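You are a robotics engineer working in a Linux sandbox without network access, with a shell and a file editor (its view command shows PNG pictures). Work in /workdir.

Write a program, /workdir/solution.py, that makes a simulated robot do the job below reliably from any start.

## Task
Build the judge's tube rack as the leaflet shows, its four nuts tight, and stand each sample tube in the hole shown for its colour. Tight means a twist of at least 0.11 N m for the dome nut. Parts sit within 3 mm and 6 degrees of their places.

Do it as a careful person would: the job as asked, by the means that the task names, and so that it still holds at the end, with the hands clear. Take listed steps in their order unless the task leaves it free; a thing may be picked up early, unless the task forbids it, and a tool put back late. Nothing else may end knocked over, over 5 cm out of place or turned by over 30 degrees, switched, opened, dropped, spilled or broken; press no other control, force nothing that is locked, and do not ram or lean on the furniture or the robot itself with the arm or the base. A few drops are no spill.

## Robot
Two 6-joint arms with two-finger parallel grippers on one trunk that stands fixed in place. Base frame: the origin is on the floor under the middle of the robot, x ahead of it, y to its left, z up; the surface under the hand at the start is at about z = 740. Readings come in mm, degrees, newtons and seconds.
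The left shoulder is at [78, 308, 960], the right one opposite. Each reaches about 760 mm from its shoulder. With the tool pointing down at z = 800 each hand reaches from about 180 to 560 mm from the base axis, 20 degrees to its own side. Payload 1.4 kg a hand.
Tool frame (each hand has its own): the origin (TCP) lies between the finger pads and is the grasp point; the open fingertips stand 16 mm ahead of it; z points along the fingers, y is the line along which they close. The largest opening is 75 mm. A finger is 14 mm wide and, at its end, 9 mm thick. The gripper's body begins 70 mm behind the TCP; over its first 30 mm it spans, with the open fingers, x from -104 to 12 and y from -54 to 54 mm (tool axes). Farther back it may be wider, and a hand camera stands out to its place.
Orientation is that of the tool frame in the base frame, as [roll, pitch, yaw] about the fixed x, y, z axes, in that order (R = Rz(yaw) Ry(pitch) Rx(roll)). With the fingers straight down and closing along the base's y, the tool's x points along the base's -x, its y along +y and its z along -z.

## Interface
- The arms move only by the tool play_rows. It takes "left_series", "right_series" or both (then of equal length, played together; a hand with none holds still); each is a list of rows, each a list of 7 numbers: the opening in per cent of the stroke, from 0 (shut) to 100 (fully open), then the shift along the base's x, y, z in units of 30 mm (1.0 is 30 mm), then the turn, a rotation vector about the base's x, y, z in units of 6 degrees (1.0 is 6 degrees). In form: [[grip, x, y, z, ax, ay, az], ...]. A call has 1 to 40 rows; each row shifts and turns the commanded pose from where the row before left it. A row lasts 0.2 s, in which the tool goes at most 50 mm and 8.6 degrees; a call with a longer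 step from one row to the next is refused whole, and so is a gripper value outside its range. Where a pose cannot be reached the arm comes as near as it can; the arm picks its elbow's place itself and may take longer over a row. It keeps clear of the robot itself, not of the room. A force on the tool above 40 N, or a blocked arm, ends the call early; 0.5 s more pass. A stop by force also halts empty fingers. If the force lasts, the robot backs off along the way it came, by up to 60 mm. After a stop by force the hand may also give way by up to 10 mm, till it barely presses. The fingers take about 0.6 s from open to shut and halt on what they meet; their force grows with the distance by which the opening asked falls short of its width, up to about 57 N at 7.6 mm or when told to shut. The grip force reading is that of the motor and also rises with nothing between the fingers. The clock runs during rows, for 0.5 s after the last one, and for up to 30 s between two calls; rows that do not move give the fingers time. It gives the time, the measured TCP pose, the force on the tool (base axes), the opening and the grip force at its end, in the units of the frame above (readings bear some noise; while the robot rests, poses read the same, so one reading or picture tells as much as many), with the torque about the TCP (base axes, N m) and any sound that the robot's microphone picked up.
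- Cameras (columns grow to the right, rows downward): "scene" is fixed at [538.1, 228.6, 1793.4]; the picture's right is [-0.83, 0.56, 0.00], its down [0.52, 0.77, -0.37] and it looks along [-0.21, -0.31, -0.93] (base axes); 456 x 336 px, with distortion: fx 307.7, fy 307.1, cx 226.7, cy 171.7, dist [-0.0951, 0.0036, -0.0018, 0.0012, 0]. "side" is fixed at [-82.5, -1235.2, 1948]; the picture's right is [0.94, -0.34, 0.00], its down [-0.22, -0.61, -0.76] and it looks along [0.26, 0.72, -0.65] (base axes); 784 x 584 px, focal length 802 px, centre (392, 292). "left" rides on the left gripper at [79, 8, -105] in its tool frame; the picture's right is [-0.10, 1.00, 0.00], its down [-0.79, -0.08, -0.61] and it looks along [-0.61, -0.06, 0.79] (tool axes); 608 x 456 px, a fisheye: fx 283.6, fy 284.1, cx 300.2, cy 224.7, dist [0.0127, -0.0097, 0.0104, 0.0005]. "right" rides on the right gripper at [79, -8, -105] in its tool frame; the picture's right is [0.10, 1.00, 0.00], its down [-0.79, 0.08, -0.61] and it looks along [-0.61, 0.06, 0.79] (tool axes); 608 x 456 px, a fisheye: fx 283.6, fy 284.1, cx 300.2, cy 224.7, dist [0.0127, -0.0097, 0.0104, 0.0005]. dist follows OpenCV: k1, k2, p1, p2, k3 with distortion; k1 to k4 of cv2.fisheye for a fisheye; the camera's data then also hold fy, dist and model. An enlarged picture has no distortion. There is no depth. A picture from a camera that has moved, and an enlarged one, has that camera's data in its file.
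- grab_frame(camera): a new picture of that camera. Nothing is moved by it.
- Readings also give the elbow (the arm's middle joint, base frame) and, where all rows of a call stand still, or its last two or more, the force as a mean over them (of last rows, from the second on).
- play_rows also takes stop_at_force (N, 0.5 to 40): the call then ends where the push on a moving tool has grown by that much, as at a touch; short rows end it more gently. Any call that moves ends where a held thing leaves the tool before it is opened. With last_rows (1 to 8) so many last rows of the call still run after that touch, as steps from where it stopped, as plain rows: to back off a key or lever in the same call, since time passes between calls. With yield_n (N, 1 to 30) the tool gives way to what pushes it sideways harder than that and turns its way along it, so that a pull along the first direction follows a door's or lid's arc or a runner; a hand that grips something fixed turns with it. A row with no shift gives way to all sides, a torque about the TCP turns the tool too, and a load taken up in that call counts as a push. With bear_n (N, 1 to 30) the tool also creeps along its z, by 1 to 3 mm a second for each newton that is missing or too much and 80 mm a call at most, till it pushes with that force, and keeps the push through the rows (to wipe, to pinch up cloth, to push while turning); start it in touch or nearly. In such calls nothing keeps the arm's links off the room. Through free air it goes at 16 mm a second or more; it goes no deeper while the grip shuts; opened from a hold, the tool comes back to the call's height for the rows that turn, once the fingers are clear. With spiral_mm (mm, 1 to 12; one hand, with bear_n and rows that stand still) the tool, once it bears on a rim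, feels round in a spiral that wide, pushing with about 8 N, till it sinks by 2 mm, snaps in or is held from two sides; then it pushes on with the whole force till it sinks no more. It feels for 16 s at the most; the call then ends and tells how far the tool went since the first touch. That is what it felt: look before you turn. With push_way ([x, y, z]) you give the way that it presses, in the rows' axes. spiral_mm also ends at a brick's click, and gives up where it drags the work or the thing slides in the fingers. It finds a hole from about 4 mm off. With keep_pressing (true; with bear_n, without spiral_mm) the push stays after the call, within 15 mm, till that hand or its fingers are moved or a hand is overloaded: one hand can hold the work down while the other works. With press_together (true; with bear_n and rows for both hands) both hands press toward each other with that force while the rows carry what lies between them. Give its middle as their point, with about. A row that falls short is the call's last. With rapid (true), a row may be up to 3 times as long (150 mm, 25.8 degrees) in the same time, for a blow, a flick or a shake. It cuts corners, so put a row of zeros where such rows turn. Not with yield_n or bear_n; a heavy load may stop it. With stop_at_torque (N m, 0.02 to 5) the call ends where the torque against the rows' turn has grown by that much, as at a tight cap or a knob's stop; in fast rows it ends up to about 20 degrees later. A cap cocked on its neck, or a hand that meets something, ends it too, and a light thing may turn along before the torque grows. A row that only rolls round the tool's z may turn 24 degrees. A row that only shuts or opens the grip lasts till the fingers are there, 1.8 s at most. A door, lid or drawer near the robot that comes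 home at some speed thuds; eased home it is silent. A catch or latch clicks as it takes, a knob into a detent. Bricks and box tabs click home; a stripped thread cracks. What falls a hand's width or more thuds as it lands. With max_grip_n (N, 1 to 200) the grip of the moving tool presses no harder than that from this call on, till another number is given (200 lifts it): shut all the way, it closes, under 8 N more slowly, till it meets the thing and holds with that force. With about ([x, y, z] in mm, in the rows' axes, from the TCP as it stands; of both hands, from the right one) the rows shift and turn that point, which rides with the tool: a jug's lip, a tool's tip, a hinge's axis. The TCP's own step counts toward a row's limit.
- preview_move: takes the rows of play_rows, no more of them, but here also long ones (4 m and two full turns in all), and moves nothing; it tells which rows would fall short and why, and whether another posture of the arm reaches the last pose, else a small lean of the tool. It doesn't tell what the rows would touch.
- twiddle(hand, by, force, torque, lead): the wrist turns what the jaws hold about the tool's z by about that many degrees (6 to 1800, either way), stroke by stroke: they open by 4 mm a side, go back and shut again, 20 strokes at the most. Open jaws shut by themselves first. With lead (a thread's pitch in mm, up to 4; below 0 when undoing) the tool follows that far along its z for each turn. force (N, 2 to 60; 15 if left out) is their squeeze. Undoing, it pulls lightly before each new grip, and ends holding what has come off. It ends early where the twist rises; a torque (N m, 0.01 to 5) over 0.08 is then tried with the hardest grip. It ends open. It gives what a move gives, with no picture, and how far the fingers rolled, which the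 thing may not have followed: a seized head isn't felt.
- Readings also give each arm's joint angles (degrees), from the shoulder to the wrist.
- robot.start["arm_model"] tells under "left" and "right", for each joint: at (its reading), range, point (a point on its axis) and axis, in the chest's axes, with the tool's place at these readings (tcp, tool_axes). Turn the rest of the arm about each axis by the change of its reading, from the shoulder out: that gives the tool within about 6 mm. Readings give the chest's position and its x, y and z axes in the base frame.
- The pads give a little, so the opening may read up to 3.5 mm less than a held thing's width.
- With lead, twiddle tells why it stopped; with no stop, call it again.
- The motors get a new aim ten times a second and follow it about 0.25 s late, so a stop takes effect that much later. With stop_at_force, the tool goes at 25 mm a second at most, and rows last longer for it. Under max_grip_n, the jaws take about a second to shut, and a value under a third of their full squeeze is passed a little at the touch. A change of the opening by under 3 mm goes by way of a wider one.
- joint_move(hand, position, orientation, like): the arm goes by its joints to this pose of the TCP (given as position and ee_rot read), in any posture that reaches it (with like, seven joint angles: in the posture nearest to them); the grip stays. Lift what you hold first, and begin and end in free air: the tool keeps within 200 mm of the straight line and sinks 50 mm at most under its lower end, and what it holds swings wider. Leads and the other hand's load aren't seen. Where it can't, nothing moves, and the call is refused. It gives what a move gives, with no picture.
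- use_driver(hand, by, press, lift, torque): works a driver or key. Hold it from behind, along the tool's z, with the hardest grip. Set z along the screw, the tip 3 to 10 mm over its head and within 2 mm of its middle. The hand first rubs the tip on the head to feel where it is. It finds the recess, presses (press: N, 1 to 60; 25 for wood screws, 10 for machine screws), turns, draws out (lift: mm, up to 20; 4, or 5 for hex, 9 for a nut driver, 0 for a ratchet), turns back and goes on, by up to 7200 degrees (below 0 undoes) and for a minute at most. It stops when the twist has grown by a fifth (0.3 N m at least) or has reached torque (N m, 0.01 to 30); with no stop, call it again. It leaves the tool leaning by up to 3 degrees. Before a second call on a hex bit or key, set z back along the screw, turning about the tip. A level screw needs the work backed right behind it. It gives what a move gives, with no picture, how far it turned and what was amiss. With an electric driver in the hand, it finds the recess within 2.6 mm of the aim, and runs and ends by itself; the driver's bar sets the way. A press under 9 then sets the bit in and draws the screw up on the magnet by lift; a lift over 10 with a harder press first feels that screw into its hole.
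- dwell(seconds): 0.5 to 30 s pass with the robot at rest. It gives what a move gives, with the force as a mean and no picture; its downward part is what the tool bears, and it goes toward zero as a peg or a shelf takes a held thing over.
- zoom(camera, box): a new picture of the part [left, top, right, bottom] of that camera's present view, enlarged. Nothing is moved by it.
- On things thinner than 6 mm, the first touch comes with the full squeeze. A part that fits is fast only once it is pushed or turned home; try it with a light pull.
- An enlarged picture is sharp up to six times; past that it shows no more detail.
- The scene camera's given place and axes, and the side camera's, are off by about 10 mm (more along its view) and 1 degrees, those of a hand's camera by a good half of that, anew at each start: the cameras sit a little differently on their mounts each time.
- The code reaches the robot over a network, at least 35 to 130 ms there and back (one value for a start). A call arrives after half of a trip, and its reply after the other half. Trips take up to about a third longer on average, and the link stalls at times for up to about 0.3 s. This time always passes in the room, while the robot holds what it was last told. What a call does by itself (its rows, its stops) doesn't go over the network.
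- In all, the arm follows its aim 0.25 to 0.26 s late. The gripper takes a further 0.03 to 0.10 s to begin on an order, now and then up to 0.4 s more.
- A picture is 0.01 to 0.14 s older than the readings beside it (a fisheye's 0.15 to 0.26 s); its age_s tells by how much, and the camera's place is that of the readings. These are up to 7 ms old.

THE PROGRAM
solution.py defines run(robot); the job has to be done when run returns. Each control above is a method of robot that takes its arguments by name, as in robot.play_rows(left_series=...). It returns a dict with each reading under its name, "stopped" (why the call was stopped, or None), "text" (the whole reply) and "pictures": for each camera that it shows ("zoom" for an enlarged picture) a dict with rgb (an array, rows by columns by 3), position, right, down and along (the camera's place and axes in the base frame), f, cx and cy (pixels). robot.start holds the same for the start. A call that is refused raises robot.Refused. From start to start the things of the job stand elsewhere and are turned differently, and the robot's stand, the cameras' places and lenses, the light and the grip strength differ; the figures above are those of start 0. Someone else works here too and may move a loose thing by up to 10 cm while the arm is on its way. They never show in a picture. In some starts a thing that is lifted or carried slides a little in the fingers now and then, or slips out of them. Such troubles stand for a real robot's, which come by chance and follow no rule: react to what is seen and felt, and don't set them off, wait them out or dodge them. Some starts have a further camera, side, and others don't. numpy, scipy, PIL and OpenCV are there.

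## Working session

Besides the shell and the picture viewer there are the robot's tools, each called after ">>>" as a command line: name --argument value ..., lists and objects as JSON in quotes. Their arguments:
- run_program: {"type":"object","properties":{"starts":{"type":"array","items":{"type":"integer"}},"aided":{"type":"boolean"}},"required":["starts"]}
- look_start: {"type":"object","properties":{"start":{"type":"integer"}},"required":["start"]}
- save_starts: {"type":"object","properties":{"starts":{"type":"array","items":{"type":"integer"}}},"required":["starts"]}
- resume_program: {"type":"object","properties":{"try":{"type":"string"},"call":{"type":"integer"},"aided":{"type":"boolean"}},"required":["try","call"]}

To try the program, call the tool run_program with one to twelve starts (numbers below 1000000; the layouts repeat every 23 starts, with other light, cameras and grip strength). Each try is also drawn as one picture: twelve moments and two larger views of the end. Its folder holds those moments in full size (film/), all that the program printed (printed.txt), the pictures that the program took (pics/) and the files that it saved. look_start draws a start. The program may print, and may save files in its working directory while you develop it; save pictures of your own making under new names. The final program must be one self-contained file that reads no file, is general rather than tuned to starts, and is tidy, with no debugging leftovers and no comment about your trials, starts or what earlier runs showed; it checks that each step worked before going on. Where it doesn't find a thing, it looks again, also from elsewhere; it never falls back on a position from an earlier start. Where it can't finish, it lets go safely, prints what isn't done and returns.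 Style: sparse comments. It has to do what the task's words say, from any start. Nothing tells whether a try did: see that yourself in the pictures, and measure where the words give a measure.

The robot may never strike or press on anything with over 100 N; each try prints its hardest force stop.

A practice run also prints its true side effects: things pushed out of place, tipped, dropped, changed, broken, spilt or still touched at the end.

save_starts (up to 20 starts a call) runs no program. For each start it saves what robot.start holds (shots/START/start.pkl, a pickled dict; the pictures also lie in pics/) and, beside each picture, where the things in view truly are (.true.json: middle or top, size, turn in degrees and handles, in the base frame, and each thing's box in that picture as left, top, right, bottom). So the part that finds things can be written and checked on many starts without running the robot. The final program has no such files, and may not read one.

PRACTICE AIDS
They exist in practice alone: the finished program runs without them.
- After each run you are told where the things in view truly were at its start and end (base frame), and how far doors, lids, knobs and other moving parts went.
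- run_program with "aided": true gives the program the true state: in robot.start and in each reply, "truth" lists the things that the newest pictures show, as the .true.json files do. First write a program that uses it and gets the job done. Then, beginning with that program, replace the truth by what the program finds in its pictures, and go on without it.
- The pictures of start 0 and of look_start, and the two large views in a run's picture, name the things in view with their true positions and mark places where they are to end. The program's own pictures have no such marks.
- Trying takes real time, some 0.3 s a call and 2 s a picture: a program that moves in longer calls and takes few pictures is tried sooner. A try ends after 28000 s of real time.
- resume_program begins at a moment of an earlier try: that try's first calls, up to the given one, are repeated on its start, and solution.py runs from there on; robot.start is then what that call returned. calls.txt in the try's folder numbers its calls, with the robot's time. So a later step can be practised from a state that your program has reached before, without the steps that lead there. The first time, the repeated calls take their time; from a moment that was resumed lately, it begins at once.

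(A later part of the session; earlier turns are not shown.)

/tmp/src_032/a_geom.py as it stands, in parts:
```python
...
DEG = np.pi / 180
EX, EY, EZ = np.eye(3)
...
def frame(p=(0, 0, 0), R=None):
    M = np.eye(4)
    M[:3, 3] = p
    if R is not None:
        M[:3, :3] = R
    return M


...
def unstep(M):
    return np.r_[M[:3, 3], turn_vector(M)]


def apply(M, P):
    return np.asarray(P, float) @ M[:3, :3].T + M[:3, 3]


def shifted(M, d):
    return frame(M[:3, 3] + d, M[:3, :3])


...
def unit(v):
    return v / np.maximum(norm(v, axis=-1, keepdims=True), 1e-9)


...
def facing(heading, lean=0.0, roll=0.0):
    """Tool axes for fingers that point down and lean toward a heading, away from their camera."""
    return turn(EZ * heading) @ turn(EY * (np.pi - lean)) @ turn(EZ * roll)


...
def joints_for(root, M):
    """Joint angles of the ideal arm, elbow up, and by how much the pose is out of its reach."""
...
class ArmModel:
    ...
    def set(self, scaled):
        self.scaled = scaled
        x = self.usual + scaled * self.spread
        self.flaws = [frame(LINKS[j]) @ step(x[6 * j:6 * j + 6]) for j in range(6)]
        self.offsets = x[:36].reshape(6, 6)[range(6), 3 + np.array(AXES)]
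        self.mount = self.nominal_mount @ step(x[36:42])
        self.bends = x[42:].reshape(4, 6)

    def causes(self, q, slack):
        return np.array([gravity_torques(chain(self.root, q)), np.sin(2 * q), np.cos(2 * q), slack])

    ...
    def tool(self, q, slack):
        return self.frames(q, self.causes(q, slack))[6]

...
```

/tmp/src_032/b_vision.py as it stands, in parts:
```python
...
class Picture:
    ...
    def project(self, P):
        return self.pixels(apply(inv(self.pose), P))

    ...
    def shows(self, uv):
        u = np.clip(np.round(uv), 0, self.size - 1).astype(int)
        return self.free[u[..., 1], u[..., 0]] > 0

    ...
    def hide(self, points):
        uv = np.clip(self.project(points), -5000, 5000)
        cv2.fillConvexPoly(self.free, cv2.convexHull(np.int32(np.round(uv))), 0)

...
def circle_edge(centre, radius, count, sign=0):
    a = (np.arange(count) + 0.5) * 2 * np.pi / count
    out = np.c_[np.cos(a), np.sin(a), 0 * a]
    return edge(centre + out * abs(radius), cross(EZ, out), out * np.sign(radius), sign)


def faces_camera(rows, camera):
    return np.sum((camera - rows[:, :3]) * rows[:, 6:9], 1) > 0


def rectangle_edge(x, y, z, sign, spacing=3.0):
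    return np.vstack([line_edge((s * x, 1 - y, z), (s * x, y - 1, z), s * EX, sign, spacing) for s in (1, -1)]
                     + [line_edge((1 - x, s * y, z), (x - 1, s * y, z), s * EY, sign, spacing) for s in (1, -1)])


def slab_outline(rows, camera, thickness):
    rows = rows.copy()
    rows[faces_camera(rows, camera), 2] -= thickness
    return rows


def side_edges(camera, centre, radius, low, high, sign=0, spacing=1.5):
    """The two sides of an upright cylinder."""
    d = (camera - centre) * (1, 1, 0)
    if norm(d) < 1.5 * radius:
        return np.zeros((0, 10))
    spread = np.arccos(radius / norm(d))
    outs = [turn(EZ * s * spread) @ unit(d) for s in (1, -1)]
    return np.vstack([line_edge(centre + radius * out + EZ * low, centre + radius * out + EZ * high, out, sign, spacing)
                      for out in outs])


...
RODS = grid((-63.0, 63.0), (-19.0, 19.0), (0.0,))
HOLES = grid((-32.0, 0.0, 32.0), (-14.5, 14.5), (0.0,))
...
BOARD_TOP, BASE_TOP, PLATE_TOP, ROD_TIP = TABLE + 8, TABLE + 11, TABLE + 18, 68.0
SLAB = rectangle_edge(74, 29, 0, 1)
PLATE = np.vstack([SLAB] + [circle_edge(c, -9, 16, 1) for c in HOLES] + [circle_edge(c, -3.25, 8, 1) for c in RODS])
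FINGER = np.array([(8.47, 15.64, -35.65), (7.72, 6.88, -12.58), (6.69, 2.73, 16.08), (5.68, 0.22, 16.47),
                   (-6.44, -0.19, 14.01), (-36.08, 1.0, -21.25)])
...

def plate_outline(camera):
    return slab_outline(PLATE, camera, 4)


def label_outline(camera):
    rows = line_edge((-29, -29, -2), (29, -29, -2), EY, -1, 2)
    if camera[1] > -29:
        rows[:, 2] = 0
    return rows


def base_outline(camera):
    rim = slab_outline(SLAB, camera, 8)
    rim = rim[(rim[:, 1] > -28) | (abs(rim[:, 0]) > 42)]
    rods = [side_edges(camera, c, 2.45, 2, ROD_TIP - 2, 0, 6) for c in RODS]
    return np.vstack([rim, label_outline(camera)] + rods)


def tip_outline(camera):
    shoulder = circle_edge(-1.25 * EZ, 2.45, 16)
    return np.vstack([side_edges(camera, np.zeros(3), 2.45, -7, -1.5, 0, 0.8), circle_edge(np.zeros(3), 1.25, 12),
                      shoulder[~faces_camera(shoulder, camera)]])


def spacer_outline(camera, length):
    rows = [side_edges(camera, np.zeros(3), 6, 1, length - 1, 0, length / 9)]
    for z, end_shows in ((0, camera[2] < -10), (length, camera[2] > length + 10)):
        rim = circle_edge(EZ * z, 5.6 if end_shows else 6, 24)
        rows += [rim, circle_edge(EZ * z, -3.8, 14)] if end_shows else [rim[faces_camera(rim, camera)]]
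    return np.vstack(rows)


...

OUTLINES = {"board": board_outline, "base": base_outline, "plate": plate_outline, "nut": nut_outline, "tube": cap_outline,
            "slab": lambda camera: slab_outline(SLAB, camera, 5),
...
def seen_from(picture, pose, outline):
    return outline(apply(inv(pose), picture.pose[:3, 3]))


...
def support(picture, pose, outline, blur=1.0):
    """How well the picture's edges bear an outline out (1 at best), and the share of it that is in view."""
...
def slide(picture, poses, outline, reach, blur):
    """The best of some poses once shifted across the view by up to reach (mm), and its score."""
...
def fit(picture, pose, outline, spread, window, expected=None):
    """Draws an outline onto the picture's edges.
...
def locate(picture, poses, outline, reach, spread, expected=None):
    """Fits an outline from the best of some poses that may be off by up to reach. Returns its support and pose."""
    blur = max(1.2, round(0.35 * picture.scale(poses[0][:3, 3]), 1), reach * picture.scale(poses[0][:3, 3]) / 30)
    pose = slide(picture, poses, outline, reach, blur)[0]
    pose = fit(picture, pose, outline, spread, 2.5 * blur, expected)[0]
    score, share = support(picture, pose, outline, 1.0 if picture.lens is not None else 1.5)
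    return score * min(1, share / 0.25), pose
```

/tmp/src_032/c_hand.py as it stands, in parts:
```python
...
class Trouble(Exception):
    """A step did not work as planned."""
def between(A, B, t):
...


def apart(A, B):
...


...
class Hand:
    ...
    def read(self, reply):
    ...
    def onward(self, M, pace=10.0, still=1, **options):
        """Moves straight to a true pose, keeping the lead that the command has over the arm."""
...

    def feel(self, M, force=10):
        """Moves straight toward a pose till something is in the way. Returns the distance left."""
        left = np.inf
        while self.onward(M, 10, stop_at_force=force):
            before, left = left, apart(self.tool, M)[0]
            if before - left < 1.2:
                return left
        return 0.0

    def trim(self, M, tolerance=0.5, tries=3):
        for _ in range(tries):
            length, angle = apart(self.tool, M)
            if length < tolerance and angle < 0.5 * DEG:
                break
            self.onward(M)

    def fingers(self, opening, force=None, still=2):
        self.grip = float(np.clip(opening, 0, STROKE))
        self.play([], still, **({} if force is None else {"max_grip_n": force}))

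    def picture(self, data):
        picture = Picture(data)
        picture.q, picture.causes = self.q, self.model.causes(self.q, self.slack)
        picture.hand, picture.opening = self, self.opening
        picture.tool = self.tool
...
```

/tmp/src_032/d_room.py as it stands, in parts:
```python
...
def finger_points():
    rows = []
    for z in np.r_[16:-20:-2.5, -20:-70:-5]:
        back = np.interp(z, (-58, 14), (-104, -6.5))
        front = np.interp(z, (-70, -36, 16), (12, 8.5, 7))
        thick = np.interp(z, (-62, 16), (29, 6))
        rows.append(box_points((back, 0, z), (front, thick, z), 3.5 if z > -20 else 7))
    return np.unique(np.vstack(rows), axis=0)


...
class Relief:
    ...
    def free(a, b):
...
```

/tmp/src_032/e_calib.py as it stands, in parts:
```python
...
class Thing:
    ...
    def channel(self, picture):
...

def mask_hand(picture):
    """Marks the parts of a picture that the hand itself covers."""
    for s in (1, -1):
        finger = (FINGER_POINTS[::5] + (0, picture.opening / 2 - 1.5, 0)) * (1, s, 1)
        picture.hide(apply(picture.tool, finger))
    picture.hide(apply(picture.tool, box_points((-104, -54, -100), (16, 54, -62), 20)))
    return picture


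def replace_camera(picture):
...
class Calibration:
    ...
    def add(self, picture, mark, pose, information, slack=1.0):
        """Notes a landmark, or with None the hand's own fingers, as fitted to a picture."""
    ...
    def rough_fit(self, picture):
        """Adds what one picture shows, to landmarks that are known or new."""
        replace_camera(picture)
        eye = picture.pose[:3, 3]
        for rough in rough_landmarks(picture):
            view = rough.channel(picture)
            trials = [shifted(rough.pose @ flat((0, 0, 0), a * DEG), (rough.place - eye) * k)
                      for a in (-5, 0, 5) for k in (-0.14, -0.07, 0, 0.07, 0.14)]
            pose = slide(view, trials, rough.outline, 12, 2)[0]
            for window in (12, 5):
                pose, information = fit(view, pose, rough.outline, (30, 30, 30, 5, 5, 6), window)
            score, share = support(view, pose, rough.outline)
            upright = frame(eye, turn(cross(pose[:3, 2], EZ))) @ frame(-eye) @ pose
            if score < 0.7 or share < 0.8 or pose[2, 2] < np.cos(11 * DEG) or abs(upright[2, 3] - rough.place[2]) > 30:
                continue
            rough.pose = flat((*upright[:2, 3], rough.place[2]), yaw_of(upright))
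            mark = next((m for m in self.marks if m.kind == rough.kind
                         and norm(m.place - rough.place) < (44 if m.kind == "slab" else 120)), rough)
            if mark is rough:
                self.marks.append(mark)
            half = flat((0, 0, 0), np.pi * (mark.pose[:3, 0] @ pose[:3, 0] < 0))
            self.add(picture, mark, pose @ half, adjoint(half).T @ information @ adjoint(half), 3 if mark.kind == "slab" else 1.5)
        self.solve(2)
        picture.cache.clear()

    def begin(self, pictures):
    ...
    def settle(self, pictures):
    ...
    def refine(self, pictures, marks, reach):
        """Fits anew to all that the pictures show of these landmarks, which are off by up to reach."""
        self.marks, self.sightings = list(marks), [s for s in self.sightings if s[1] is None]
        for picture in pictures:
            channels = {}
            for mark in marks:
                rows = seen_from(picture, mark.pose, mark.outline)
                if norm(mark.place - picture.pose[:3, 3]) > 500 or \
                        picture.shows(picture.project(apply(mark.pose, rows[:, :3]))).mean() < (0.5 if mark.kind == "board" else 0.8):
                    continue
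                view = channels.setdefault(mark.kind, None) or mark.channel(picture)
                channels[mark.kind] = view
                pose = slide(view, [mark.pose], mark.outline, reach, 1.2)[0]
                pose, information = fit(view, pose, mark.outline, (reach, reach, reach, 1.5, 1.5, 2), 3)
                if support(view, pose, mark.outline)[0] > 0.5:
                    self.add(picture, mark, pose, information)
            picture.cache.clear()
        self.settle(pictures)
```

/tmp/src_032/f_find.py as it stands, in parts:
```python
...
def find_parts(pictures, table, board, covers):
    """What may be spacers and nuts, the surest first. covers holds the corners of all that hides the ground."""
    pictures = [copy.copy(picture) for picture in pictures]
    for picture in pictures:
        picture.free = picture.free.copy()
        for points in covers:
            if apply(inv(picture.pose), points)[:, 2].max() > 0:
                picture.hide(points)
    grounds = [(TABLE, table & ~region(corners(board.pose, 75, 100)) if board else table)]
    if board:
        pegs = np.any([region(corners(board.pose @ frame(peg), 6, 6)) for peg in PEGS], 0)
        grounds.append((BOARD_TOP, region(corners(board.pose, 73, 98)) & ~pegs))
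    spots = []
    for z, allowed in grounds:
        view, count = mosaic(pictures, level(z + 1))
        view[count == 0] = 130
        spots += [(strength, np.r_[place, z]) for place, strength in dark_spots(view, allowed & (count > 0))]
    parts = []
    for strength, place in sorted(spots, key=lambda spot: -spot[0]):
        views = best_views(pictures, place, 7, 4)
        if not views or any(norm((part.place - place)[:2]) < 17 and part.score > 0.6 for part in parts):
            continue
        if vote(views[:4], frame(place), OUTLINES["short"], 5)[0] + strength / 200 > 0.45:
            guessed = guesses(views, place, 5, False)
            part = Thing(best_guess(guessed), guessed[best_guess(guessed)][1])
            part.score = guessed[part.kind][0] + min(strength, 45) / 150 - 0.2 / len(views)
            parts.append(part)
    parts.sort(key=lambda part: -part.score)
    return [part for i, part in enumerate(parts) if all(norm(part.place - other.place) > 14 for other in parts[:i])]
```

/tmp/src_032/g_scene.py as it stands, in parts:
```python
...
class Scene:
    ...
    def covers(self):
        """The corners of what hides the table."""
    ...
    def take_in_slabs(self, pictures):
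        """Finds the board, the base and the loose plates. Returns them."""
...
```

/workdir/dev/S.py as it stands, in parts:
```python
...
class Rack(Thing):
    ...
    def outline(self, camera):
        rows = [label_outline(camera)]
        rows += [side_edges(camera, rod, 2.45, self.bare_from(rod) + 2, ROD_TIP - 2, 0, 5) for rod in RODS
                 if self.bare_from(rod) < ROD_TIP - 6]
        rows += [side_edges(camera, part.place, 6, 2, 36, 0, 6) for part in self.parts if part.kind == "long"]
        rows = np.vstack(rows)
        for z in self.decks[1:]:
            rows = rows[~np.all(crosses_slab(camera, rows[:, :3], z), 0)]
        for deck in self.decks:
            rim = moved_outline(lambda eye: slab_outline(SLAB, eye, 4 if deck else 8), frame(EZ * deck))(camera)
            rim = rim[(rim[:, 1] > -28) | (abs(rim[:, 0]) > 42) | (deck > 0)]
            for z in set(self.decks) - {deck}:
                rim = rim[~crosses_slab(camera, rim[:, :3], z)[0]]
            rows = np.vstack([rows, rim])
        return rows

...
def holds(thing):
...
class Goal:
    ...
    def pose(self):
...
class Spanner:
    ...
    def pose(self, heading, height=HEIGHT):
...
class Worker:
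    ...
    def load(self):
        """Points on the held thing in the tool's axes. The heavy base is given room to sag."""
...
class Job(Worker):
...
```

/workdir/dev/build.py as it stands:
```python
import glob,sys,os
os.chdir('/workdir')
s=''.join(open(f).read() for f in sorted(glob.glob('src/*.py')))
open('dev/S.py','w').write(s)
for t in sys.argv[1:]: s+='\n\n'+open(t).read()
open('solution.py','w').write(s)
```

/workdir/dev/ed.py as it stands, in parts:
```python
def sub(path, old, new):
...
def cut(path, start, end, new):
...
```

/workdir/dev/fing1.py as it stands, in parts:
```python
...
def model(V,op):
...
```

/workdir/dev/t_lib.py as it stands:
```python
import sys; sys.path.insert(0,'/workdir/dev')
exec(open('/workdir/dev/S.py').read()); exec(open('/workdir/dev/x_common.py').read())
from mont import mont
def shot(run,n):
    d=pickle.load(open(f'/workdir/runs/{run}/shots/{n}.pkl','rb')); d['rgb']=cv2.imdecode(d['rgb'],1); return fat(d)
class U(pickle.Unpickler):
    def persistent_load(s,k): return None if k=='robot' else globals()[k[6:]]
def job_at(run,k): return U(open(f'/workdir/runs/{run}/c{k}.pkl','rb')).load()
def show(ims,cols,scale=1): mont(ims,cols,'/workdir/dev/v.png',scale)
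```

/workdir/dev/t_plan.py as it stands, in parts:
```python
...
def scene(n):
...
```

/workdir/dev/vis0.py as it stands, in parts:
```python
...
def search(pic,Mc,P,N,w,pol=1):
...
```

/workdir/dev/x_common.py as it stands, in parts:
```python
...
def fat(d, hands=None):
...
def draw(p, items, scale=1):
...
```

```bash
cd /workdir; cat > /tmp/e1.py <<'EOF'
from ed import *
# a_geom
sub('a_geom.py', '''    def causes(self, q, slack):''', '''    def lower(self, by):
        self.set(self.scaled - np.eye(66)[2] * by / self.spread)

    def causes(self, q, slack):''')
sub('a_geom.py', '''        cv2.fillConvexPoly(self.free, cv2.convexHull(np.int32(np.round(uv))), 0)''',
 '''        self.free = cv2.fillConvexPoly(self.free.copy(), cv2.convexHull(np.int32(np.round(uv))), 0)''')
# b_vision
cut('b_vision.py', 'def slab_outline(', 'def side_edges(', '')
cut('b_vision.py', 'SLAB = rectangle_edge', 'FINGER = ', '''SLAB = rectangle_edge(74, 29, 0, 0)
HOLE_RIMS = np.vstack([circle_edge(centre, -9, 10) for centre in HOLES])
''')
cut('b_vision.py', 'def plate_outline(', 'def label_outline(', '''def slab_outline(camera, thickness=4):
    """The slabs are black but glossy, so only their near sides are sure to be dark."""
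    rows, near = SLAB.copy(), faces_camera(SLAB, camera)
    rows[near, 2], rows[near, 9] = -thickness, 1
    return rows


def plate_outline(camera):
    holes = HOLE_RIMS[unit(camera - HOLE_RIMS[:, :3])[:, 2] > 0.4]
    holes[faces_camera(holes, camera), 2] = -4
    return np.vstack([slab_outline(camera), holes])


''')
sub('b_vision.py', 'rim = slab_outline(SLAB, camera, 8)', 'rim = slab_outline(camera, 8)')
cut('b_vision.py', 'OUTLINES = {', '\n\n\n# ---', '''OUTLINES = {"board": board_outline, "base": base_outline, "plate": plate_outline, "slab": slab_outline, "nut": nut_outline,
            "short": lambda camera: spacer_outline(camera, 14), "long": lambda camera: spacer_outline(camera, 38),
            "tube": cap_outline}''')
sub('g_scene.py', 'slab_outline(SLAB, eye, 4 if deck else 8)', 'slab_outline(eye, 4 if deck else 8)')
# c_hand
cut('c_hand.py', '    def feel(', '    def fingers(', '''    def trim(self, M, tolerance=0.5, tries=3):
        for _ in range(tries):
            length, angle = apart(self.tool, M)
            if length < tolerance and angle < 0.5 * DEG:
                break
            if self.onward(between(self.tool, M, 1 if length > 4 else 0.8)) or apart(self.aim, self.reading)[0] > 16:
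                raise Trouble("something is in the hand's way")

    def touch(self, M):
        """Presses down lightly past a pose. Returns how far above it the fingers met something."""
        self.onward(shifted(M, -6 * EZ), 8, 3)
        held_up = self.tool[2, 3] - M[2, 3]
        return held_up + 0.12 * (held_up + 6)

''')
# d_room
sub('d_room.py', 'np.interp(z, (-58, 14), (-104, -6.5))', 'np.interp(z, (-56, -15, 0, 16), (-104, -58, -44, -6.5))')
sub('d_room.py', 'np.r_[16:-20:-2.5, -20:-70:-5]', 'np.r_[16:0:-2, 0:-20:-4, -20:-70:-5]')
sub('e_calib.py', '''def mask_hand(picture):
    """Marks the parts of a picture that the hand itself covers."""''', '''def mask_hand(picture, load=None):
    """Marks the parts of a picture that the hand covers, with what it holds."""''')
sub('e_calib.py', '''(16, 54, -62), 20)))
''', '''(16, 54, -62), 20)))
    if load is not None:
        picture.hide(apply(picture.tool, load))
''')
sub('f_find.py', '''        picture.free = picture.free.copy()
''', '')
EOF
PYTHONPATH=dev python3 /tmp/e1.py && python3 dev/build.py && cat > dev/t_cal2.py <<'EOF'
import sys,pickle,time
src=sys.argv[1]
exec(open(src).read()); exec(open('/workdir/dev/x_common.py').read())
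class FakeRobot:
    def __init__(s,n): s.start=pickle.load(open(f'/workdir/shots/{n%23}/start.pkl','rb'))
for n in map(int,sys.argv[2:]):
    job=Job(FakeRobot(n)); pics=[]
    for k in range(28):
        d=pickle.load(open(f'/workdir/runs/032_start{n}/shots/{k}.pkl','rb')); d['rgb']=cv2.imdecode(d['rgb'],1)
        if d['lens'] is not None: pics.append(fat(d,job.hands))
    t=time.time(); job.calibration.begin(pics); marks=job.scene.take_in_slabs(pics); job.calibration.refine(pics,marks,10)
    res=[]
    for p,m,seen,w in job.calibration.sightings:
        if m: res.append(norm(w@unstep(inv(seen)@inv(p.pose)@m.pose)))
    out=[]
    for h in job.hands:
        q=joints_for(h.root,frame((420,100*h.side,770),facing(-0.4*h.side)))[0]
        T=h.model.tool(q,np.zeros(6)); out.append(apply(inv(job.scene.rack.pose),T[:3,3]).round(1))
    print(n,len(marks),'sight',len(res),'res %.2f'%np.mean(res),*out,'t%.0f'%(time.time()-t),flush=True)
EOF
cat /tmp/src_032/*.py > /tmp/S_old.py; cd dev; export OMP_NUM_THREADS=1 OPENBLAS_NUM_THREADS=1; S="46 47 48 50 51 53 55 58 59 61 63 68"; (python3 t_cal2.py /tmp/S_old.py $S > o1.txt 2>&1 & python3 t_cal2.py S.py $S > o2.txt 2>&1; wait); paste -d'\n' o1.txt o2.txt
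```

```text
python3.13: can't open file '/workdir/dev/t_cal2.py': [Errno 2] No such file or directory
python3.13: can't open file '/workdir/dev/t_cal2.py': [Errno 2] No such file or directoryTraceback (most recent call last):
  File "/tmp/e1.py", line 7, in <module>
    sub('a_geom.py', '''        cv2.fillConvexPoly(self.free, cv2.convexHull(np.int32(np.round(uv))), 0)''',
    ~~~^^^^^^^^^^^^^^^^^^^^^^^^^^^^^^^^^^^^^^^^^^^^^^^^^^^^^^^^^^^^^^^^^^^^^^^^^^^^^^^^^^^^^^^^^^^^^^^^^^^^^
     '''        self.free = cv2.fillConvexPoly(self.free.copy(), cv2.convexHull(np.int32(np.round(uv))), 0)''')
     ^^^^^^^^^^^^^^^^^^^^^^^^^^^^^^^^^^^^^^^^^^^^^^^^^^^^^^^^^^^^^^^^^^^^^^^^^^^^^^^^^^^^^^^^^^^^^^^^^^^^^^^^^^
  File "/workdir/dev/ed.py", line 2, in sub
    path='/workdir/src/'+path; s=open(path).read(); assert s.count(old)==1, (path, old[:40], s.count(old)); open(path,'w').write(s.replace(old,new))
                                                           ^^^^^^^^^^^^^^^
AssertionError: ('/workdir/src/a_geom.py', '        cv2.fillConvexPoly(self.free, cv', 0)
```

```bash
cd /workdir; cp /tmp/src_032/*.py src/; grep -n "^# ---" src/*.py; cat > dev/ed.py <<'EOF'
import glob
def _find(path, text):
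    hits=[p for p in sorted(glob.glob('/workdir/src/*.py')) if text in open(p).read()]
    if '/workdir/src/'+path in hits: return '/workdir/src/'+path
    assert len(hits)==1, (path, text[:60], hits); return hits[0]
def sub(path, old, new):
    path=_find(path,old); s=open(path).read(); assert s.count(old)==1, (path, old[:40], s.count(old)); open(path,'w').write(s.replace(old,new))
def cut(path, start, end, new):
    path=_find(path,start); s=open(path).read(); i=s.index(start); j=s.index(end,i) if end else len(s); open(path,'w').write(s[:i]+new+s[j:])
EOF
python3 - <<'EOF'
s=open('/tmp/e1.py').read().replace("""'\\n\\n\\n# ---', '''OUTLINES""", """'cylinder_placeholder', '''OUTLINES""") 
EOF
tail -5 src/b_vision.py; head -5 src/c_hand.py
```

```text
src/a_geom.py:22:# ---------------------------------------------------------------- geometry
src/a_geom.py:93:# ---------------------------------------------------------------- kinematics
src/b_vision.py:3:# ---------------------------------------------------------------- pictures
src/b_vision.py:93:# ---------------------------------------------------------------- outlines
src/b_vision.py:245:# ---------------------------------------------------------------- fitting outlines to a picture
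src/c_hand.py:3:# ---------------------------------------------------------------- moving one arm
src/d_room.py:3:# ---------------------------------------------------------------- room to move
src/e_calib.py:3:# ---------------------------------------------------------------- calibration
src/f_find.py:3:# ---------------------------------------------------------------- finding things
src/g_scene.py:3:# ---------------------------------------------------------------- the scene
src/h_plan.py:3:# ---------------------------------------------------------------- choosing grasps
src/i_work.py:3:# ---------------------------------------------------------------- looking round
src/i_work.py:125:# ---------------------------------------------------------------- picking and placing
src/j_job.py:3:# ---------------------------------------------------------------- the job
    blur = max(1.2, round(0.35 * picture.scale(poses[0][:3, 3]), 1), reach * picture.scale(poses[0][:3, 3]) / 30)
    pose = slide(picture, poses, outline, reach, blur)[0]
    pose = fit(picture, pose, outline, spread, 2.5 * blur, expected)[0]
    score, share = support(picture, pose, outline, 1.0 if picture.lens is not None else 1.5)
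    return score * min(1, share / 0.25), pose


# ---------------------------------------------------------------- moving one arm

STROKE = 75.0
```

```bash
cd /workdir; PYTHONPATH=dev python3 /tmp/e1.py && python3 dev/build.py; cat > dev/t_cal2.py <<'EOF'
import sys,pickle,time
src=sys.argv[1]
exec(open(src).read()); exec(open('/workdir/dev/x_common.py').read())
class FakeRobot:
    def __init__(s,n): s.start=pickle.load(open(f'/workdir/shots/{n%23}/start.pkl','rb'))
for n in map(int,sys.argv[2:]):
    job=Job(FakeRobot(n)); pics=[]
    for k in range(28):
        d=pickle.load(open(f'/workdir/runs/032_start{n}/shots/{k}.pkl','rb')); d['rgb']=cv2.imdecode(d['rgb'],1)
        if d['lens'] is not None: pics.append(fat(d,job.hands))
    t=time.time(); job.calibration.begin(pics); marks=job.scene.take_in_slabs(pics); job.calibration.refine(pics,marks,10)
    res=[]
    for p,m,seen,w in job.calibration.sightings:
        if m: res.append(norm(w@unstep(inv(seen)@inv(p.pose)@m.pose)))
    out=[]
    for h in job.hands:
        q=joints_for(h.root,frame((420,100*h.side,770),facing(-0.4*h.side)))[0]
        T=h.model.tool(q,np.zeros(6)); out.append(apply(inv(job.scene.rack.pose),T[:3,3]).round(1))
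    print(n,len(marks),'sight',len(res),'res %.2f'%np.mean(res),*out,'t%.0f'%(time.time()-t),flush=True)
EOF
cat /tmp/src_032/*.py > /tmp/S_old.py; cd dev; export OMP_NUM_THREADS=1 OPENBLAS_NUM_THREADS=1; S="46 47 48 50 51 53 55 58 59 61 63 68"; (python3 t_cal2.py /tmp/S_old.py $S > o1.txt 2>&1 & python3 t_cal2.py S.py $S > o2.txt 2>&1; wait); paste -d'\n' o1.txt o2.txt
```

```text
46 4 sight 43 res 2.32 [217.7  23.2  19.3] [ 59.3 -92.1  18. ] t11
46 4 sight 52 res 2.39 [217.2  24.3  21. ] [ 59.5 -92.6  17.7] t12
47 4 sight 37 res 2.21 [-110.8  -54.9   21.9] [ -2.1 114.2  18.7] t11
47 4 sight 51 res 3.27 [-110.6  -54.3   21. ] [  0.1 112.9  17.3] t12
48 4 sight 33 res 2.09 [357.6 221.7  21.7] [145.  257.5  18.9] t10
48 4 sight 44 res 2.06 [357.5 221.2  21.6] [144.5 256.3  19.8] t11
50 4 sight 44 res 2.30 [247.6  -1.   20.6] [48.6 19.1 18.7] t10
50 4 sight 48 res 2.33 [247.1  -2.2  20. ] [48.1 17.6 20.4] t10
51 4 sight 41 res 2.31 [ -4.6 232.7  20.3] [13.9 21.9 19.5] t12
51 4 sight 50 res 2.26 [ -4.7 232.6  20.3] [14.3 22.2 19.5] t12
53 4 sight 40 res 2.00 [-279.3 -216.6   21.4] [ -76.2 -214.9   18.8] t11
53 4 sight 52 res 2.05 [-279.5 -216.3   20.7] [ -75.9 -215.1   18.3] t11
55 4 sight 40 res 2.48 [  -8.2 -146.8   21.2] [-1.4 67.1 18.2] t11
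55 4 sight 50 res 2.39 [  -7.4 -147.    20.8] [-3.  67.2 19.6] t12
58 4 sight 39 res 2.25 [-221.    -8.8   19. ] [-32.8 -58.4  17.5] t11
58 4 sight 43 res 2.57 [-221.1   -8.9   19.2] [-33.6 -57.5  18.2] t11
59 4 sight 43 res 2.81 [117.2 193.3  20.7] [14.2  7.3 21. ] t12
59 4 sight 52 res 2.87 [117.  192.8  20.3] [14.4  7.  20.5] t12
61 4 sight 33 res 1.83 [217.  500.4  20.4] [120.  324.5  18.9] t10
61 4 sight 45 res 6.72 [216.3 505.2  20.8] [119.7 326.6  16. ] t10
63 4 sight 50 res 1.91 [-162.    12.3   18.6] [40.8 66.8 19.3] t12
63 4 sight 60 res 1.91 [-161.9   12.2   18.6] [41.2 66.6 18.9] t10
68 4 sight 40 res 2.19 [ 120.9 -312.8   22.4] [ 182.2 -104.7   21.3] t11
68 4 sight 52 res 2.16 [ 121.4 -312.9   21.7] [ 182.8 -104.6   20.5] t10
```

```bash
cd /workdir/dev; sed -i 's/^    out=\[\]/    print("   ",[(m.kind,pics.index(p),round(norm(w@unstep(inv(seen)@inv(p.pose)@m.pose)))) for p,m,seen,w in job.calibration.sightings if m and norm(w@unstep(inv(seen)@inv(p.pose)@m.pose))>5]); out=[]/' t_cal2.py; export OMP_NUM_THREADS=1 OPENBLAS_NUM_THREADS=1; S="47 58 59 61 46"; (python3 t_cal2.py /tmp/S_old.py $S > o1.txt 2>&1 & python3 t_cal2.py S.py $S > o2.txt 2>&1; wait); paste -d'\n' o1.txt o2.txt
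```

```text
    [('base', 27, 6)]
    [('plate', 2, 15), ('base', 7, 9), ('plate', 19, 14), ('base', 21, 6), ('base', 27, 13)]
47 4 sight 37 res 2.21 [-110.8  -54.9   21.9] [ -2.1 114.2  18.7] t11
47 4 sight 51 res 3.27 [-110.6  -54.3   21. ] [  0.1 112.9  17.3] t11
    [('base', 19, 7)]
    [('plate', 14, 16), ('base', 20, 7)]
58 4 sight 39 res 2.25 [-221.    -8.8   19. ] [-32.8 -58.4  17.5] t10
58 4 sight 43 res 2.57 [-221.1   -8.9   19.2] [-33.6 -57.5  18.2] t10
    [('base', 0, 5), ('base', 14, 5)]
    [('base', 6, 7), ('base', 15, 5), ('plate', 19, 5)]
59 4 sight 43 res 2.81 [117.2 193.3  20.7] [14.2  7.3 21. ] t12
59 4 sight 52 res 2.87 [117.  192.8  20.3] [14.4  7.  20.5] t12
    [('base', 17, 9)]
    [('plate', 0, 12), ('board', 1, 7), ('plate', 1, 9), ('plate', 3, 19), ('plate', 5, 13), ('plate', 6, 15), ('plate', 7, 16), ('plate', 14, 11), ('plate', 14, 8), ('base', 16, 10), ('base', 17, 8), ('plate', 18, 15), ('plate', 19, 11), ('plate', 20, 8), ('plate', 20, 5), ('plate', 21, 12), ('plate', 21, 6), ('plate', 23, 19), ('plate', 24, 21), ('plate', 26, 14)]
61 4 sight 33 res 1.83 [217.  500.4  20.4] [120.  324.5  18.9] t12
61 4 sight 45 res 6.72 [216.3 505.2  20.8] [119.7 326.6  16. ] t11
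    [('base', 6, 7)]
    [('base', 0, 6), ('base', 1, 6), ('base', 6, 5), ('board', 10, 7)]
46 4 sight 43 res 2.32 [217.7  23.2  19.3] [ 59.3 -92.1  18. ] t13
46 4 sight 52 res 2.39 [217.2  24.3  21. ] [ 59.5 -92.6  17.7] t13
```

```bash
cd /workdir; cat > /tmp/e2.py <<'EOF'
from ed import *
cut('b_vision.py', 'SLAB = rectangle_edge', 'FINGER = ', '''SLAB = rectangle_edge(74, 29, 0, 1)
HOLE_RIMS = np.vstack([circle_edge(centre, -9, 12, 1) for centre in HOLES])
''')
cut('b_vision.py', 'def slab_outline(', 'def label_outline(', '''def slab_outline(camera, thickness=4, rims=SLAB):
    rows = rims.copy()
    rows[faces_camera(rows, camera), 2] -= thickness
    return rows


def plate_outline(camera):
    return slab_outline(camera, 4, np.vstack([SLAB, HOLE_RIMS[unit(camera - HOLE_RIMS[:, :3])[:, 2] > 0.4]]))


def glossy_plate_outline(camera):
    """From near by a plate may mirror the light, so that only its near sides are sure to be dark."""
    rows = plate_outline(camera)
    rows[len(SLAB):, 9] = 0
    rows[rows[:, 2] == 0, 9] = 0
    return rows


''')
cut('b_vision.py', 'def base_outline(', 'def tip_outline(', '')
sub('b_vision.py', '"base": base_outline, "plate": plate_outline, "slab": slab_outline, "nut": nut_outline,\n            "short"', '"slab": slab_outline, "plate": glossy_plate_outline, "nut": nut_outline,\n            "short"')
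cut('e_calib.py', '''                rows = seen_from(picture, mark.pose, mark.outline)''', '''            picture.cache.clear()
        self.settle(pictures)''', '''                outline = plate_outline if mark.kind == "plate" else mark.outline
                shown = picture.shows(picture.project(apply(mark.pose, seen_from(picture, mark.pose, outline)[:, :3])))
                if norm(mark.place - picture.pose[:3, 3]) > 500 or shown.mean() < (0.5 if mark.kind == "board" else 0.8):
                    continue
                view = mark.channel(picture)
                pose = slide(view, [mark.pose], outline, reach, 1.2)[0]
                pose, information = fit(view, pose, outline, (reach, reach, reach, 1.5, 1.5, 2), 3)
                if support(view, pose, outline)[0] > 0.5:
                    self.add(picture, mark, pose, information)
''')
sub('e_calib.py', '            channels = {}\n', '')
EOF
PYTHONPATH=dev python3 /tmp/e2.py && python3 dev/build.py; cd dev;  export OMP_NUM_THREADS=1 OPENBLAS_NUM_THREADS=1; (python3 t_cal2.py S.py 46 47 48 50 51 53 > o1.txt 2>&1 & python3 t_cal2.py S.py 55 58 59 61 63 68 > o2.txt 2>&1; wait); cat o1.txt o2.txt
```

```text
    []
46 4 sight 46 res 2.19 [216.9  24.1  19.6] [ 59.1 -92.5  17.8] t12
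    [('base', 18, 6), ('base', 21, 6), ('base', 27, 7)]
47 4 sight 44 res 2.44 [-110.8  -55.1   20.6] [ -0.9 112.9  18.8] t11
    [('base', 3, 7), ('base', 19, 12), ('base', 22, 8)]
48 4 sight 37 res 2.34 [358.  221.3  21.7] [144.9 257.   19.2] t12
    [('base', 2, 6), ('plate', 6, 6), ('base', 15, 7), ('base', 27, 6)]
50 4 sight 47 res 2.36 [247.  -2.  20.] [48.3 17.9 20.2] t11
    [('base', 6, 7)]
51 4 sight 44 res 2.25 [ -4.7 232.8  20.3] [13.7 21.7 20.1] t10
    [('base', 4, 6)]
53 4 sight 45 res 2.07 [-280.2 -216.7   20.8] [ -76.3 -215.3   18.7] t13
    [('plate', 6, 6)]
55 4 sight 43 res 2.45 [  -8.2 -146.7   21.4] [-1.4 67.7 18.6] t12
    []
58 4 sight 41 res 2.16 [-221.    -8.8   19.2] [-32.7 -58.   17.6] t10
    [('base', 6, 7), ('plate', 19, 5)]
59 4 sight 46 res 2.86 [117.1 192.9  20.5] [14.4  7.2 20.9] t12
    [('base', 17, 10)]
61 4 sight 35 res 1.82 [217.4 501.3  20.7] [120.9 324.5  18.6] t10
    [('plate', 6, 6), ('base', 7, 7)]
63 4 sight 53 res 1.93 [-162.    12.1   18.7] [40.9 66.7 19.2] t11
    []
68 4 sight 44 res 2.14 [ 120.8 -312.8   21.8] [ 182.6 -104.9   20.7] t13
```

```bash
cd /workdir/dev; cat > t_seat.py <<'EOF'
from t_lib import *
import re,os
ims=[]
for s in (46,47,48,50,51,53,55,58,59,61,63,68):
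    run=f'032_start{s}'; step=0; kind=None
    for line in open(f'/workdir/runs/{run}/log.txt'):
        if ' STEP ' in line: step=int(line.split()[2])
        if ' PLAN ' in line: kind=line.split()[2]; z=line.split('[')[-1].split(']')[0].split()[-1]
        m=re.search(r'(\w+)\.examine_seat pic(\d+) (\S+)',line)
        if m and kind=='plate' and os.path.exists(f'/workdir/runs/{run}/c{step+1}.pkl'):
            p=mask_hand(shot(run,int(m[2])))
            if p.lens is None: continue
            rack=job_at(run,step+1).scene.rack; pose=rack.pose@frame(EZ*float(z)); out=f'{s} {m[1]} pic{m[2]} z{z} old {m[3]}'
            for name,o in (('slab',slab_outline),('plate',plate_outline),('gl',glossy_plate_outline)):
                sc,f=locate(p,[pose],o,2,(2,2,4,3,3,1),pose)
                out+=f' | {name} {sc:.2f} dz{abs(apply(inv(pose)@f,RODS)[:,2]).max():.1f} dxy{norm((inv(pose)@f)[:2,3]):.1f}'
            wrong=[locate(p,[pose@frame(d)],glossy_plate_outline,2,(2,2,4,3,3,1),pose@frame(d))[0] for d in ((0,0,18),(0,0,-18),(31,4,0),(0,29,0))]
            print(out,'share %.2f'%support(p,pose,glossy_plate_outline)[1],'steep %.2f'%unit(p.pose[:3,3]-pose[:3,3])[2],np.round(wrong,2))
            ims.append(draw(p,[(f,glossy_plate_outline)]))
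show(ims,5,0.6)
EOF
python3 t_seat.py
```

```text
46 thread_on pic111 z18. old 0.70 | slab 0.70 dz2.9 dxy0.3 | plate 0.49 dz2.5 dxy1.1 | gl 0.70 dz2.7 dxy0.8 share 1.00 steep 0.74 [0.27 0.4  0.5  0.2 ]
46 thread_on pic136 z60. old 0.16 | slab 0.27 dz2.8 dxy2.2 | plate 0.10 dz2.5 dxy2.5 | gl 0.30 dz1.1 dxy1.0 share 0.86 steep 0.88 [0.28 0.36 0.26 0.12]
46 confirm pic138 z60. old 0.41 | slab 0.41 dz1.2 dxy0.9 | plate 0.09 dz2.5 dxy1.6 | gl 0.40 dz0.8 dxy0.8 share 0.92 steep 0.92 [0.33 0.39 0.24 0.08]
47 thread_on pic53 z18. old 0.84 | slab 0.85 dz0.5 dxy0.6 | plate 0.54 dz0.5 dxy0.7 | gl 0.74 dz0.5 dxy0.7 share 1.00 steep 0.74 [0.34 0.38 0.47 0.25]
47 thread_on pic74 z60. old 0.66 | slab 0.65 dz0.9 dxy0.6 | plate 0.68 dz0.9 dxy0.5 | gl 0.69 dz0.9 dxy0.5 share 1.00 steep 0.46 [0.09 0.15 0.49 0.29]
50 thread_on pic53 z18. old 0.33 | slab 0.35 dz3.1 dxy1.5 | plate 0.29 dz3.1 dxy1.5 | gl 0.41 dz3.1 dxy1.5 share 1.00 steep 0.39 [0.14 0.47 0.2  0.36]
50 confirm pic55 z18. old 0.53 | slab 0.46 dz1.3 dxy0.3 | plate 0.32 dz1.8 dxy0.3 | gl 0.60 dz2.0 dxy0.3 share 0.96 steep 0.93 [0.26 0.47 0.44 0.29]
50 thread_on pic78 z60. old 0.78 | slab 0.77 dz1.2 dxy0.6 | plate 0.77 dz1.2 dxy0.6 | gl 0.83 dz1.1 dxy0.6 share 1.00 steep 0.25 [-0.01  0.24  0.62  0.19]
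51 thread_on pic47 z18. old 0.72 | slab 0.72 dz2.4 dxy0.6 | plate 0.39 dz1.9 dxy0.8 | gl 0.68 dz2.4 dxy0.6 share 1.00 steep 0.71 [0.31 0.41 0.5  0.18]
51 thread_on pic71 z60. old 0.52 | slab 0.55 dz2.9 dxy5.7 | plate 0.61 dz1.4 dxy0.8 | gl 0.63 dz1.4 dxy0.8 share 1.00 steep 0.47 [0.12 0.23 0.35 0.32]
53 thread_on pic100 z18. old 0.72 | slab 0.72 dz2.9 dxy0.5 | plate 0.45 dz3.0 dxy0.5 | gl 0.68 dz2.9 dxy0.5 share 1.00 steep 0.74 [0.3  0.41 0.46 0.27]
53 confirm pic102 z18. old 0.85 | slab 0.82 dz6.5 dxy3.2 | plate 0.54 dz5.7 dxy3.1 | gl 0.69 dz6.4 dxy3.2 share 0.95 steep 0.93 [0.26 0.43 0.53 0.31]
53 thread_on pic137 z18. old 0.18 | slab 0.32 dz3.4 dxy2.7 | plate 0.13 dz3.0 dxy3.3 | gl 0.32 dz2.4 dxy3.6 share 1.00 steep 0.45 [0.13 0.25 0.05 0.17]
53 confirm pic139 z18. old 0.15 | slab 0.15 dz1.4 dxy0.3 | plate -0.08 dz0.6 dxy0.7 | gl 0.22 dz0.9 dxy0.3 share 0.98 steep 0.94 [0.11 0.19 0.31 0.14]
58 thread_on pic88 z18. old 0.52 | slab 0.52 dz1.5 dxy0.8 | plate 0.52 dz1.6 dxy0.9 | gl 0.57 dz1.6 dxy0.9 share 1.00 steep 0.47 [0.05 0.29 0.41 0.22]
59 thread_on pic90 z18. old 0.63 | slab 0.63 dz0.6 dxy0.9 | plate 0.58 dz0.6 dxy0.9 | gl 0.68 dz0.6 dxy0.9 share 1.00 steep 0.38 [0.24 0.33 0.47 0.14]
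63 thread_on pic81 z18. old 0.65 | slab 0.65 dz2.1 dxy1.0 | plate 0.34 dz2.1 dxy1.1 | gl 0.72 dz2.1 dxy1.1 share 1.00 steep 0.76 [0.33 0.39 0.65 0.2 ]
```

View /workdir/dev/v.png

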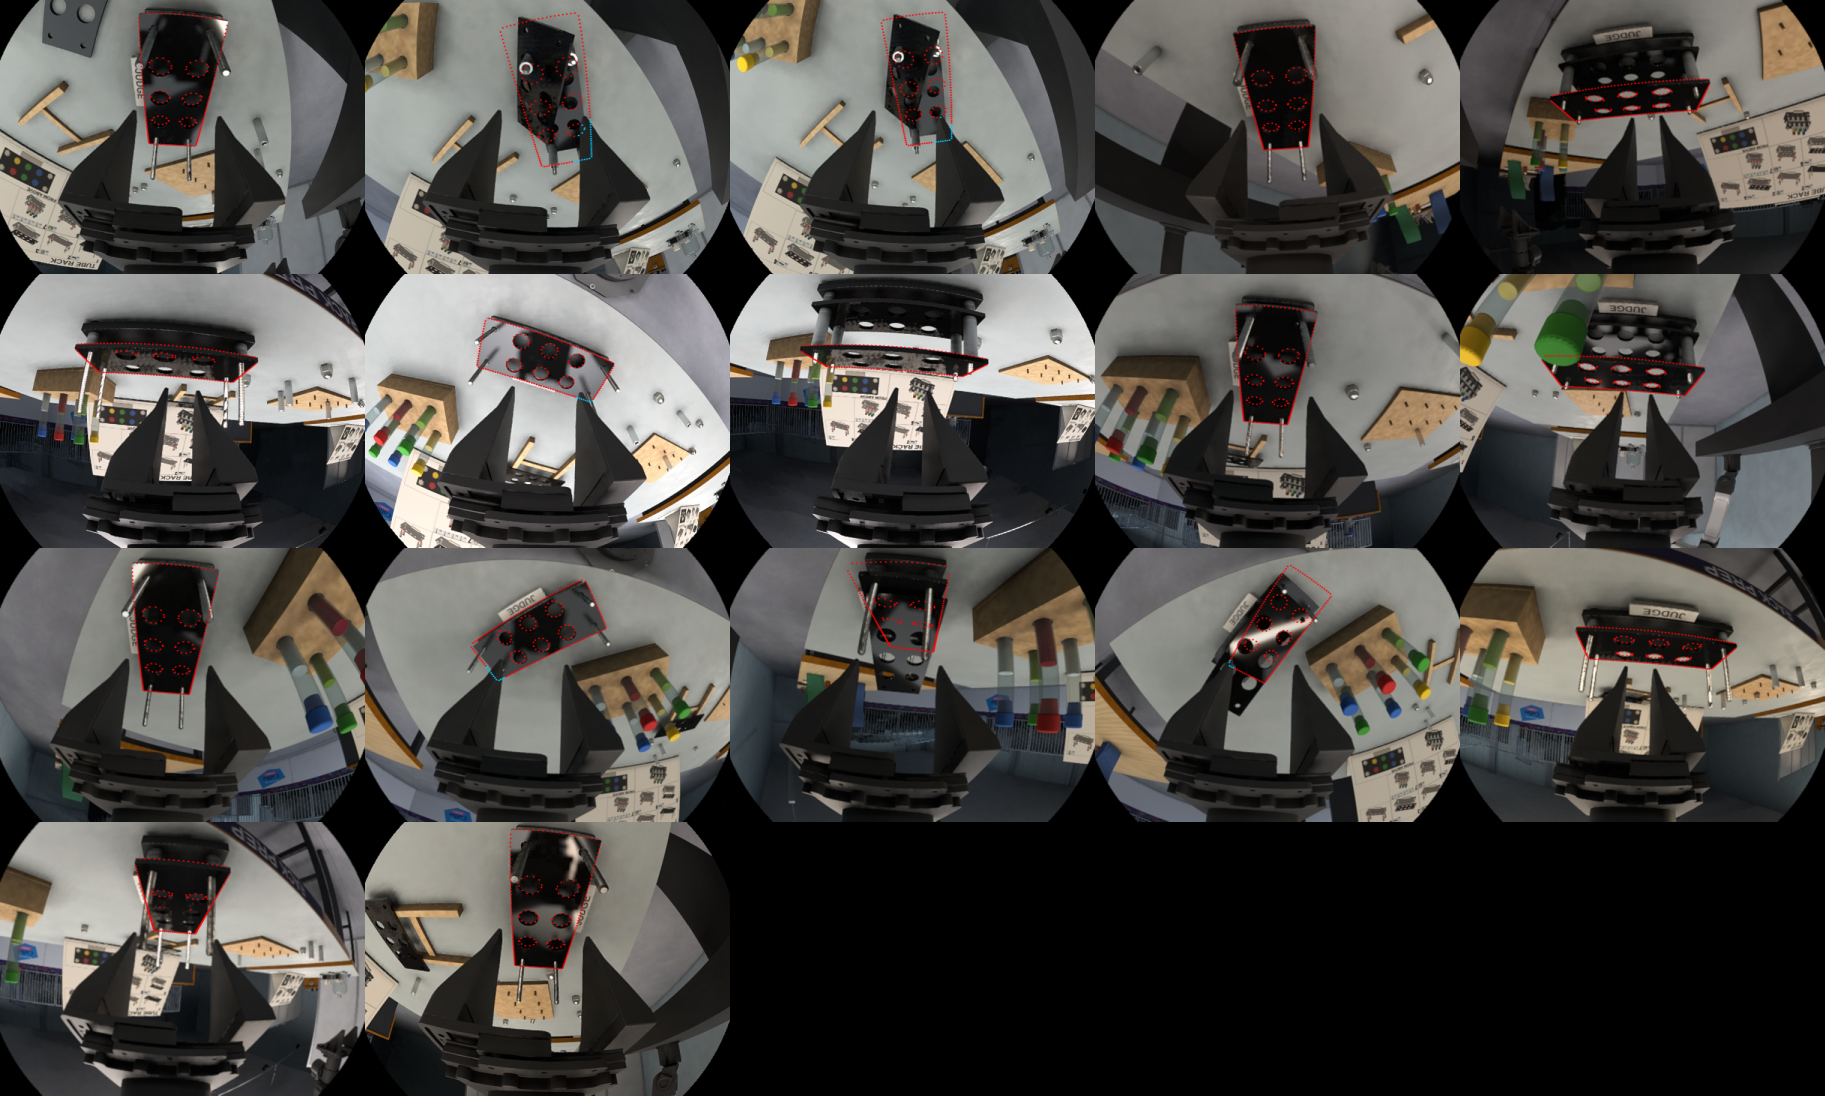

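```bash
cd /workdir; grep -n "TROUBLE\|PLAN" runs/032_start53/log.txt | cut -c1-170 | head -30; grep -h "examine_held" runs/032_start53/log.txt | cut -c1-130 | head -20
```

```text
38:   95 PLAN base   [ 639. -165.  751.] right lean 30  cost 7.3 ->  [ 346. -340.  751.] drop 0
60:  156 PLAN short   [332.   5. 740.] right lean 0  cost 0.0 -> rack [63. 19.  0.] drop 0
70:  180 TROUBLE Lost a short slipped out of the fingers @ work>advance>move>thread_on>seek>hover>go>carry
111:  278 PLAN short   [606. 107. 740.] left lean 36  cost 3.8 -> rack [-63.  19.   0.] drop 15
131:  326 TROUBLE Trouble a pose is out of reach @ work>advance>move>thread_on>seek>hover>glide>joints
145:  343 PLAN short   [326. -31. 741.] right lean 0  cost 0.3 -> rack [63. 19.  0.] drop 0
184:  399 PLAN short   [442. 296. 748.] left lean 0  cost 3.5 ->  [325.   0. 740.] drop 0
207:  438 PLAN short   [325.   0. 741.] right lean 0  cost 0.6 -> rack [ 63. -19.   0.] drop 0
239:  490 PLAN short   [413. 332. 748.] left lean 36  cost 3.5 -> rack [-63.  19.   0.] drop 0
261:  524 TROUBLE Trouble a pose is out of reach @ work>advance>move>thread_on>seek>hover>glide>joints
275:  541 PLAN short   [326. -33. 740.] right lean 25  cost 1.1 -> rack [-63.  19.   0.] drop 0
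309:  592 PLAN short  lying [ 421. -384.  746.] right lean 90 rough cost 8.9 ->  [325. -15. 740.] drop 0
321:  608 TROUBLE Trouble the fingers missed the short @ work>advance>move>pick
325:  610 PLAN short  lying [ 423. -385.  746.] right lean 90 rough cost 9.9 ->  [325. -15. 740.] drop 0
337:  624 TROUBLE Trouble the fingers missed the short @ work>advance>move>pick
341:  626 PLAN short  lying [ 421. -386.  746.] right lean 90 rough cost 10.9 ->  [325. -15. 740.] drop 0
355:  643 TROUBLE Trouble the fingers missed the short @ work>advance>move>pick
359:  644 PLAN short  lying [ 424. -385.  746.] right lean 90 rough cost 11.9 ->  [325. -15. 740.] drop 0
382:  676 PLAN short  lying [318. -21. 746.] right lean 42  cost 3.9 -> rack [-63. -19.   0.] drop 0
393:  692 TROUBLE Trouble the fingers missed the short @ work>advance>move>pick
397:  693 PLAN short  lying [320. -20. 746.] right lean 42  cost 4.9 -> rack [-63. -19.   0.] drop 0
424:  730 PLAN plate   [433.  13. 758.] right lean 15  cost 0.7 -> rack [ 0.  0. 18.] drop 0
454:  779 TROUBLE Lost a plate is not in its place @ work>advance>move>thread_on>confirm
494:  877 PLAN plate   [522.  30. 758.] right lean 45  cost 2.4 -> rack [ 0.  0. 18.] drop 0
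537:  951 TROUBLE Lost a plate is not in its place @ work>advance>move>thread_on>confirm
577: 1050 PLAN plate   [219. 136. 744.] right lean 20  cost 9.2 -> rack [ 0.  0. 18.] drop 0
581: 1072 TROUBLE Lost the plate is not where it was @ work>advance>move>pick>examine>examine_slab
  326  fit006 hover.examine_held pic61 0.83 [-1.9  0.4  2.3  0.  -0.5 -0. ] 83 82 82
  339  fit008 hover.examine_held pic62 0.86 [-0.9 -0.  -0.3  0.1 -0.3 -0. ] 86 84 86
  382  fit012 hover.examine_held pic66 0.93 [ 1.3  0.2  2.3  0.1 -0.9 -0. ] 93 93 93
  386  fit015 hover.examine_held pic68 0.93 [ 0.9 -0.  -1.4 -0.  -0.1 -0. ] 93 93 93
  433  fit019 hover.examine_held pic71 0.87 [-0.8  0.3  2.7 -0.  -0.5  0. ] 87 87 87
  477  fit023 hover.examine_held pic75 0.71 [ 1.   0.2 -1.2  0.3 -0.4 -0. ] 71 71 71
  524  fit028 hover.examine_held pic79 0.82 [-1.9  0.3 -0.6 -0.1 -0.4 -0. ] 69 82 82
  537  fit030 hover.examine_held pic80 0.82 [-0.7 -0.1  0.4  0.1  0.  -0. ] 82 80 82
  575  fit034 hover.examine_held pic84 0.81 [ 2.2  0.2  0.8  0.3 -0.4  0. ] 81 81 81
  719  fit046 hover.examine_held pic95 0.92 [ 0.3  0.3  2.  -0.1  0.4  0. ] 92 92 92
  764  fit051 hover.examine_held pic99 0.75 [ 0.3  0.1  1.3 -0.1 -0.1  0.2] 
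  926  fit057 hover.examine_held pic132 0.18 [ 0.5 -0.6  1.8 -0.4 -0.1 -0. ] 
  931  fit059 hover.examine_held pic134 0.19 [ 0.6 -0.7  1.8 -0.3 -0.1 -0. ] 
  936  fit061 hover.examine_held pic136 0.18 [ 0.6 -0.7  1.8 -0.3 -0.1 -0. ] 
```

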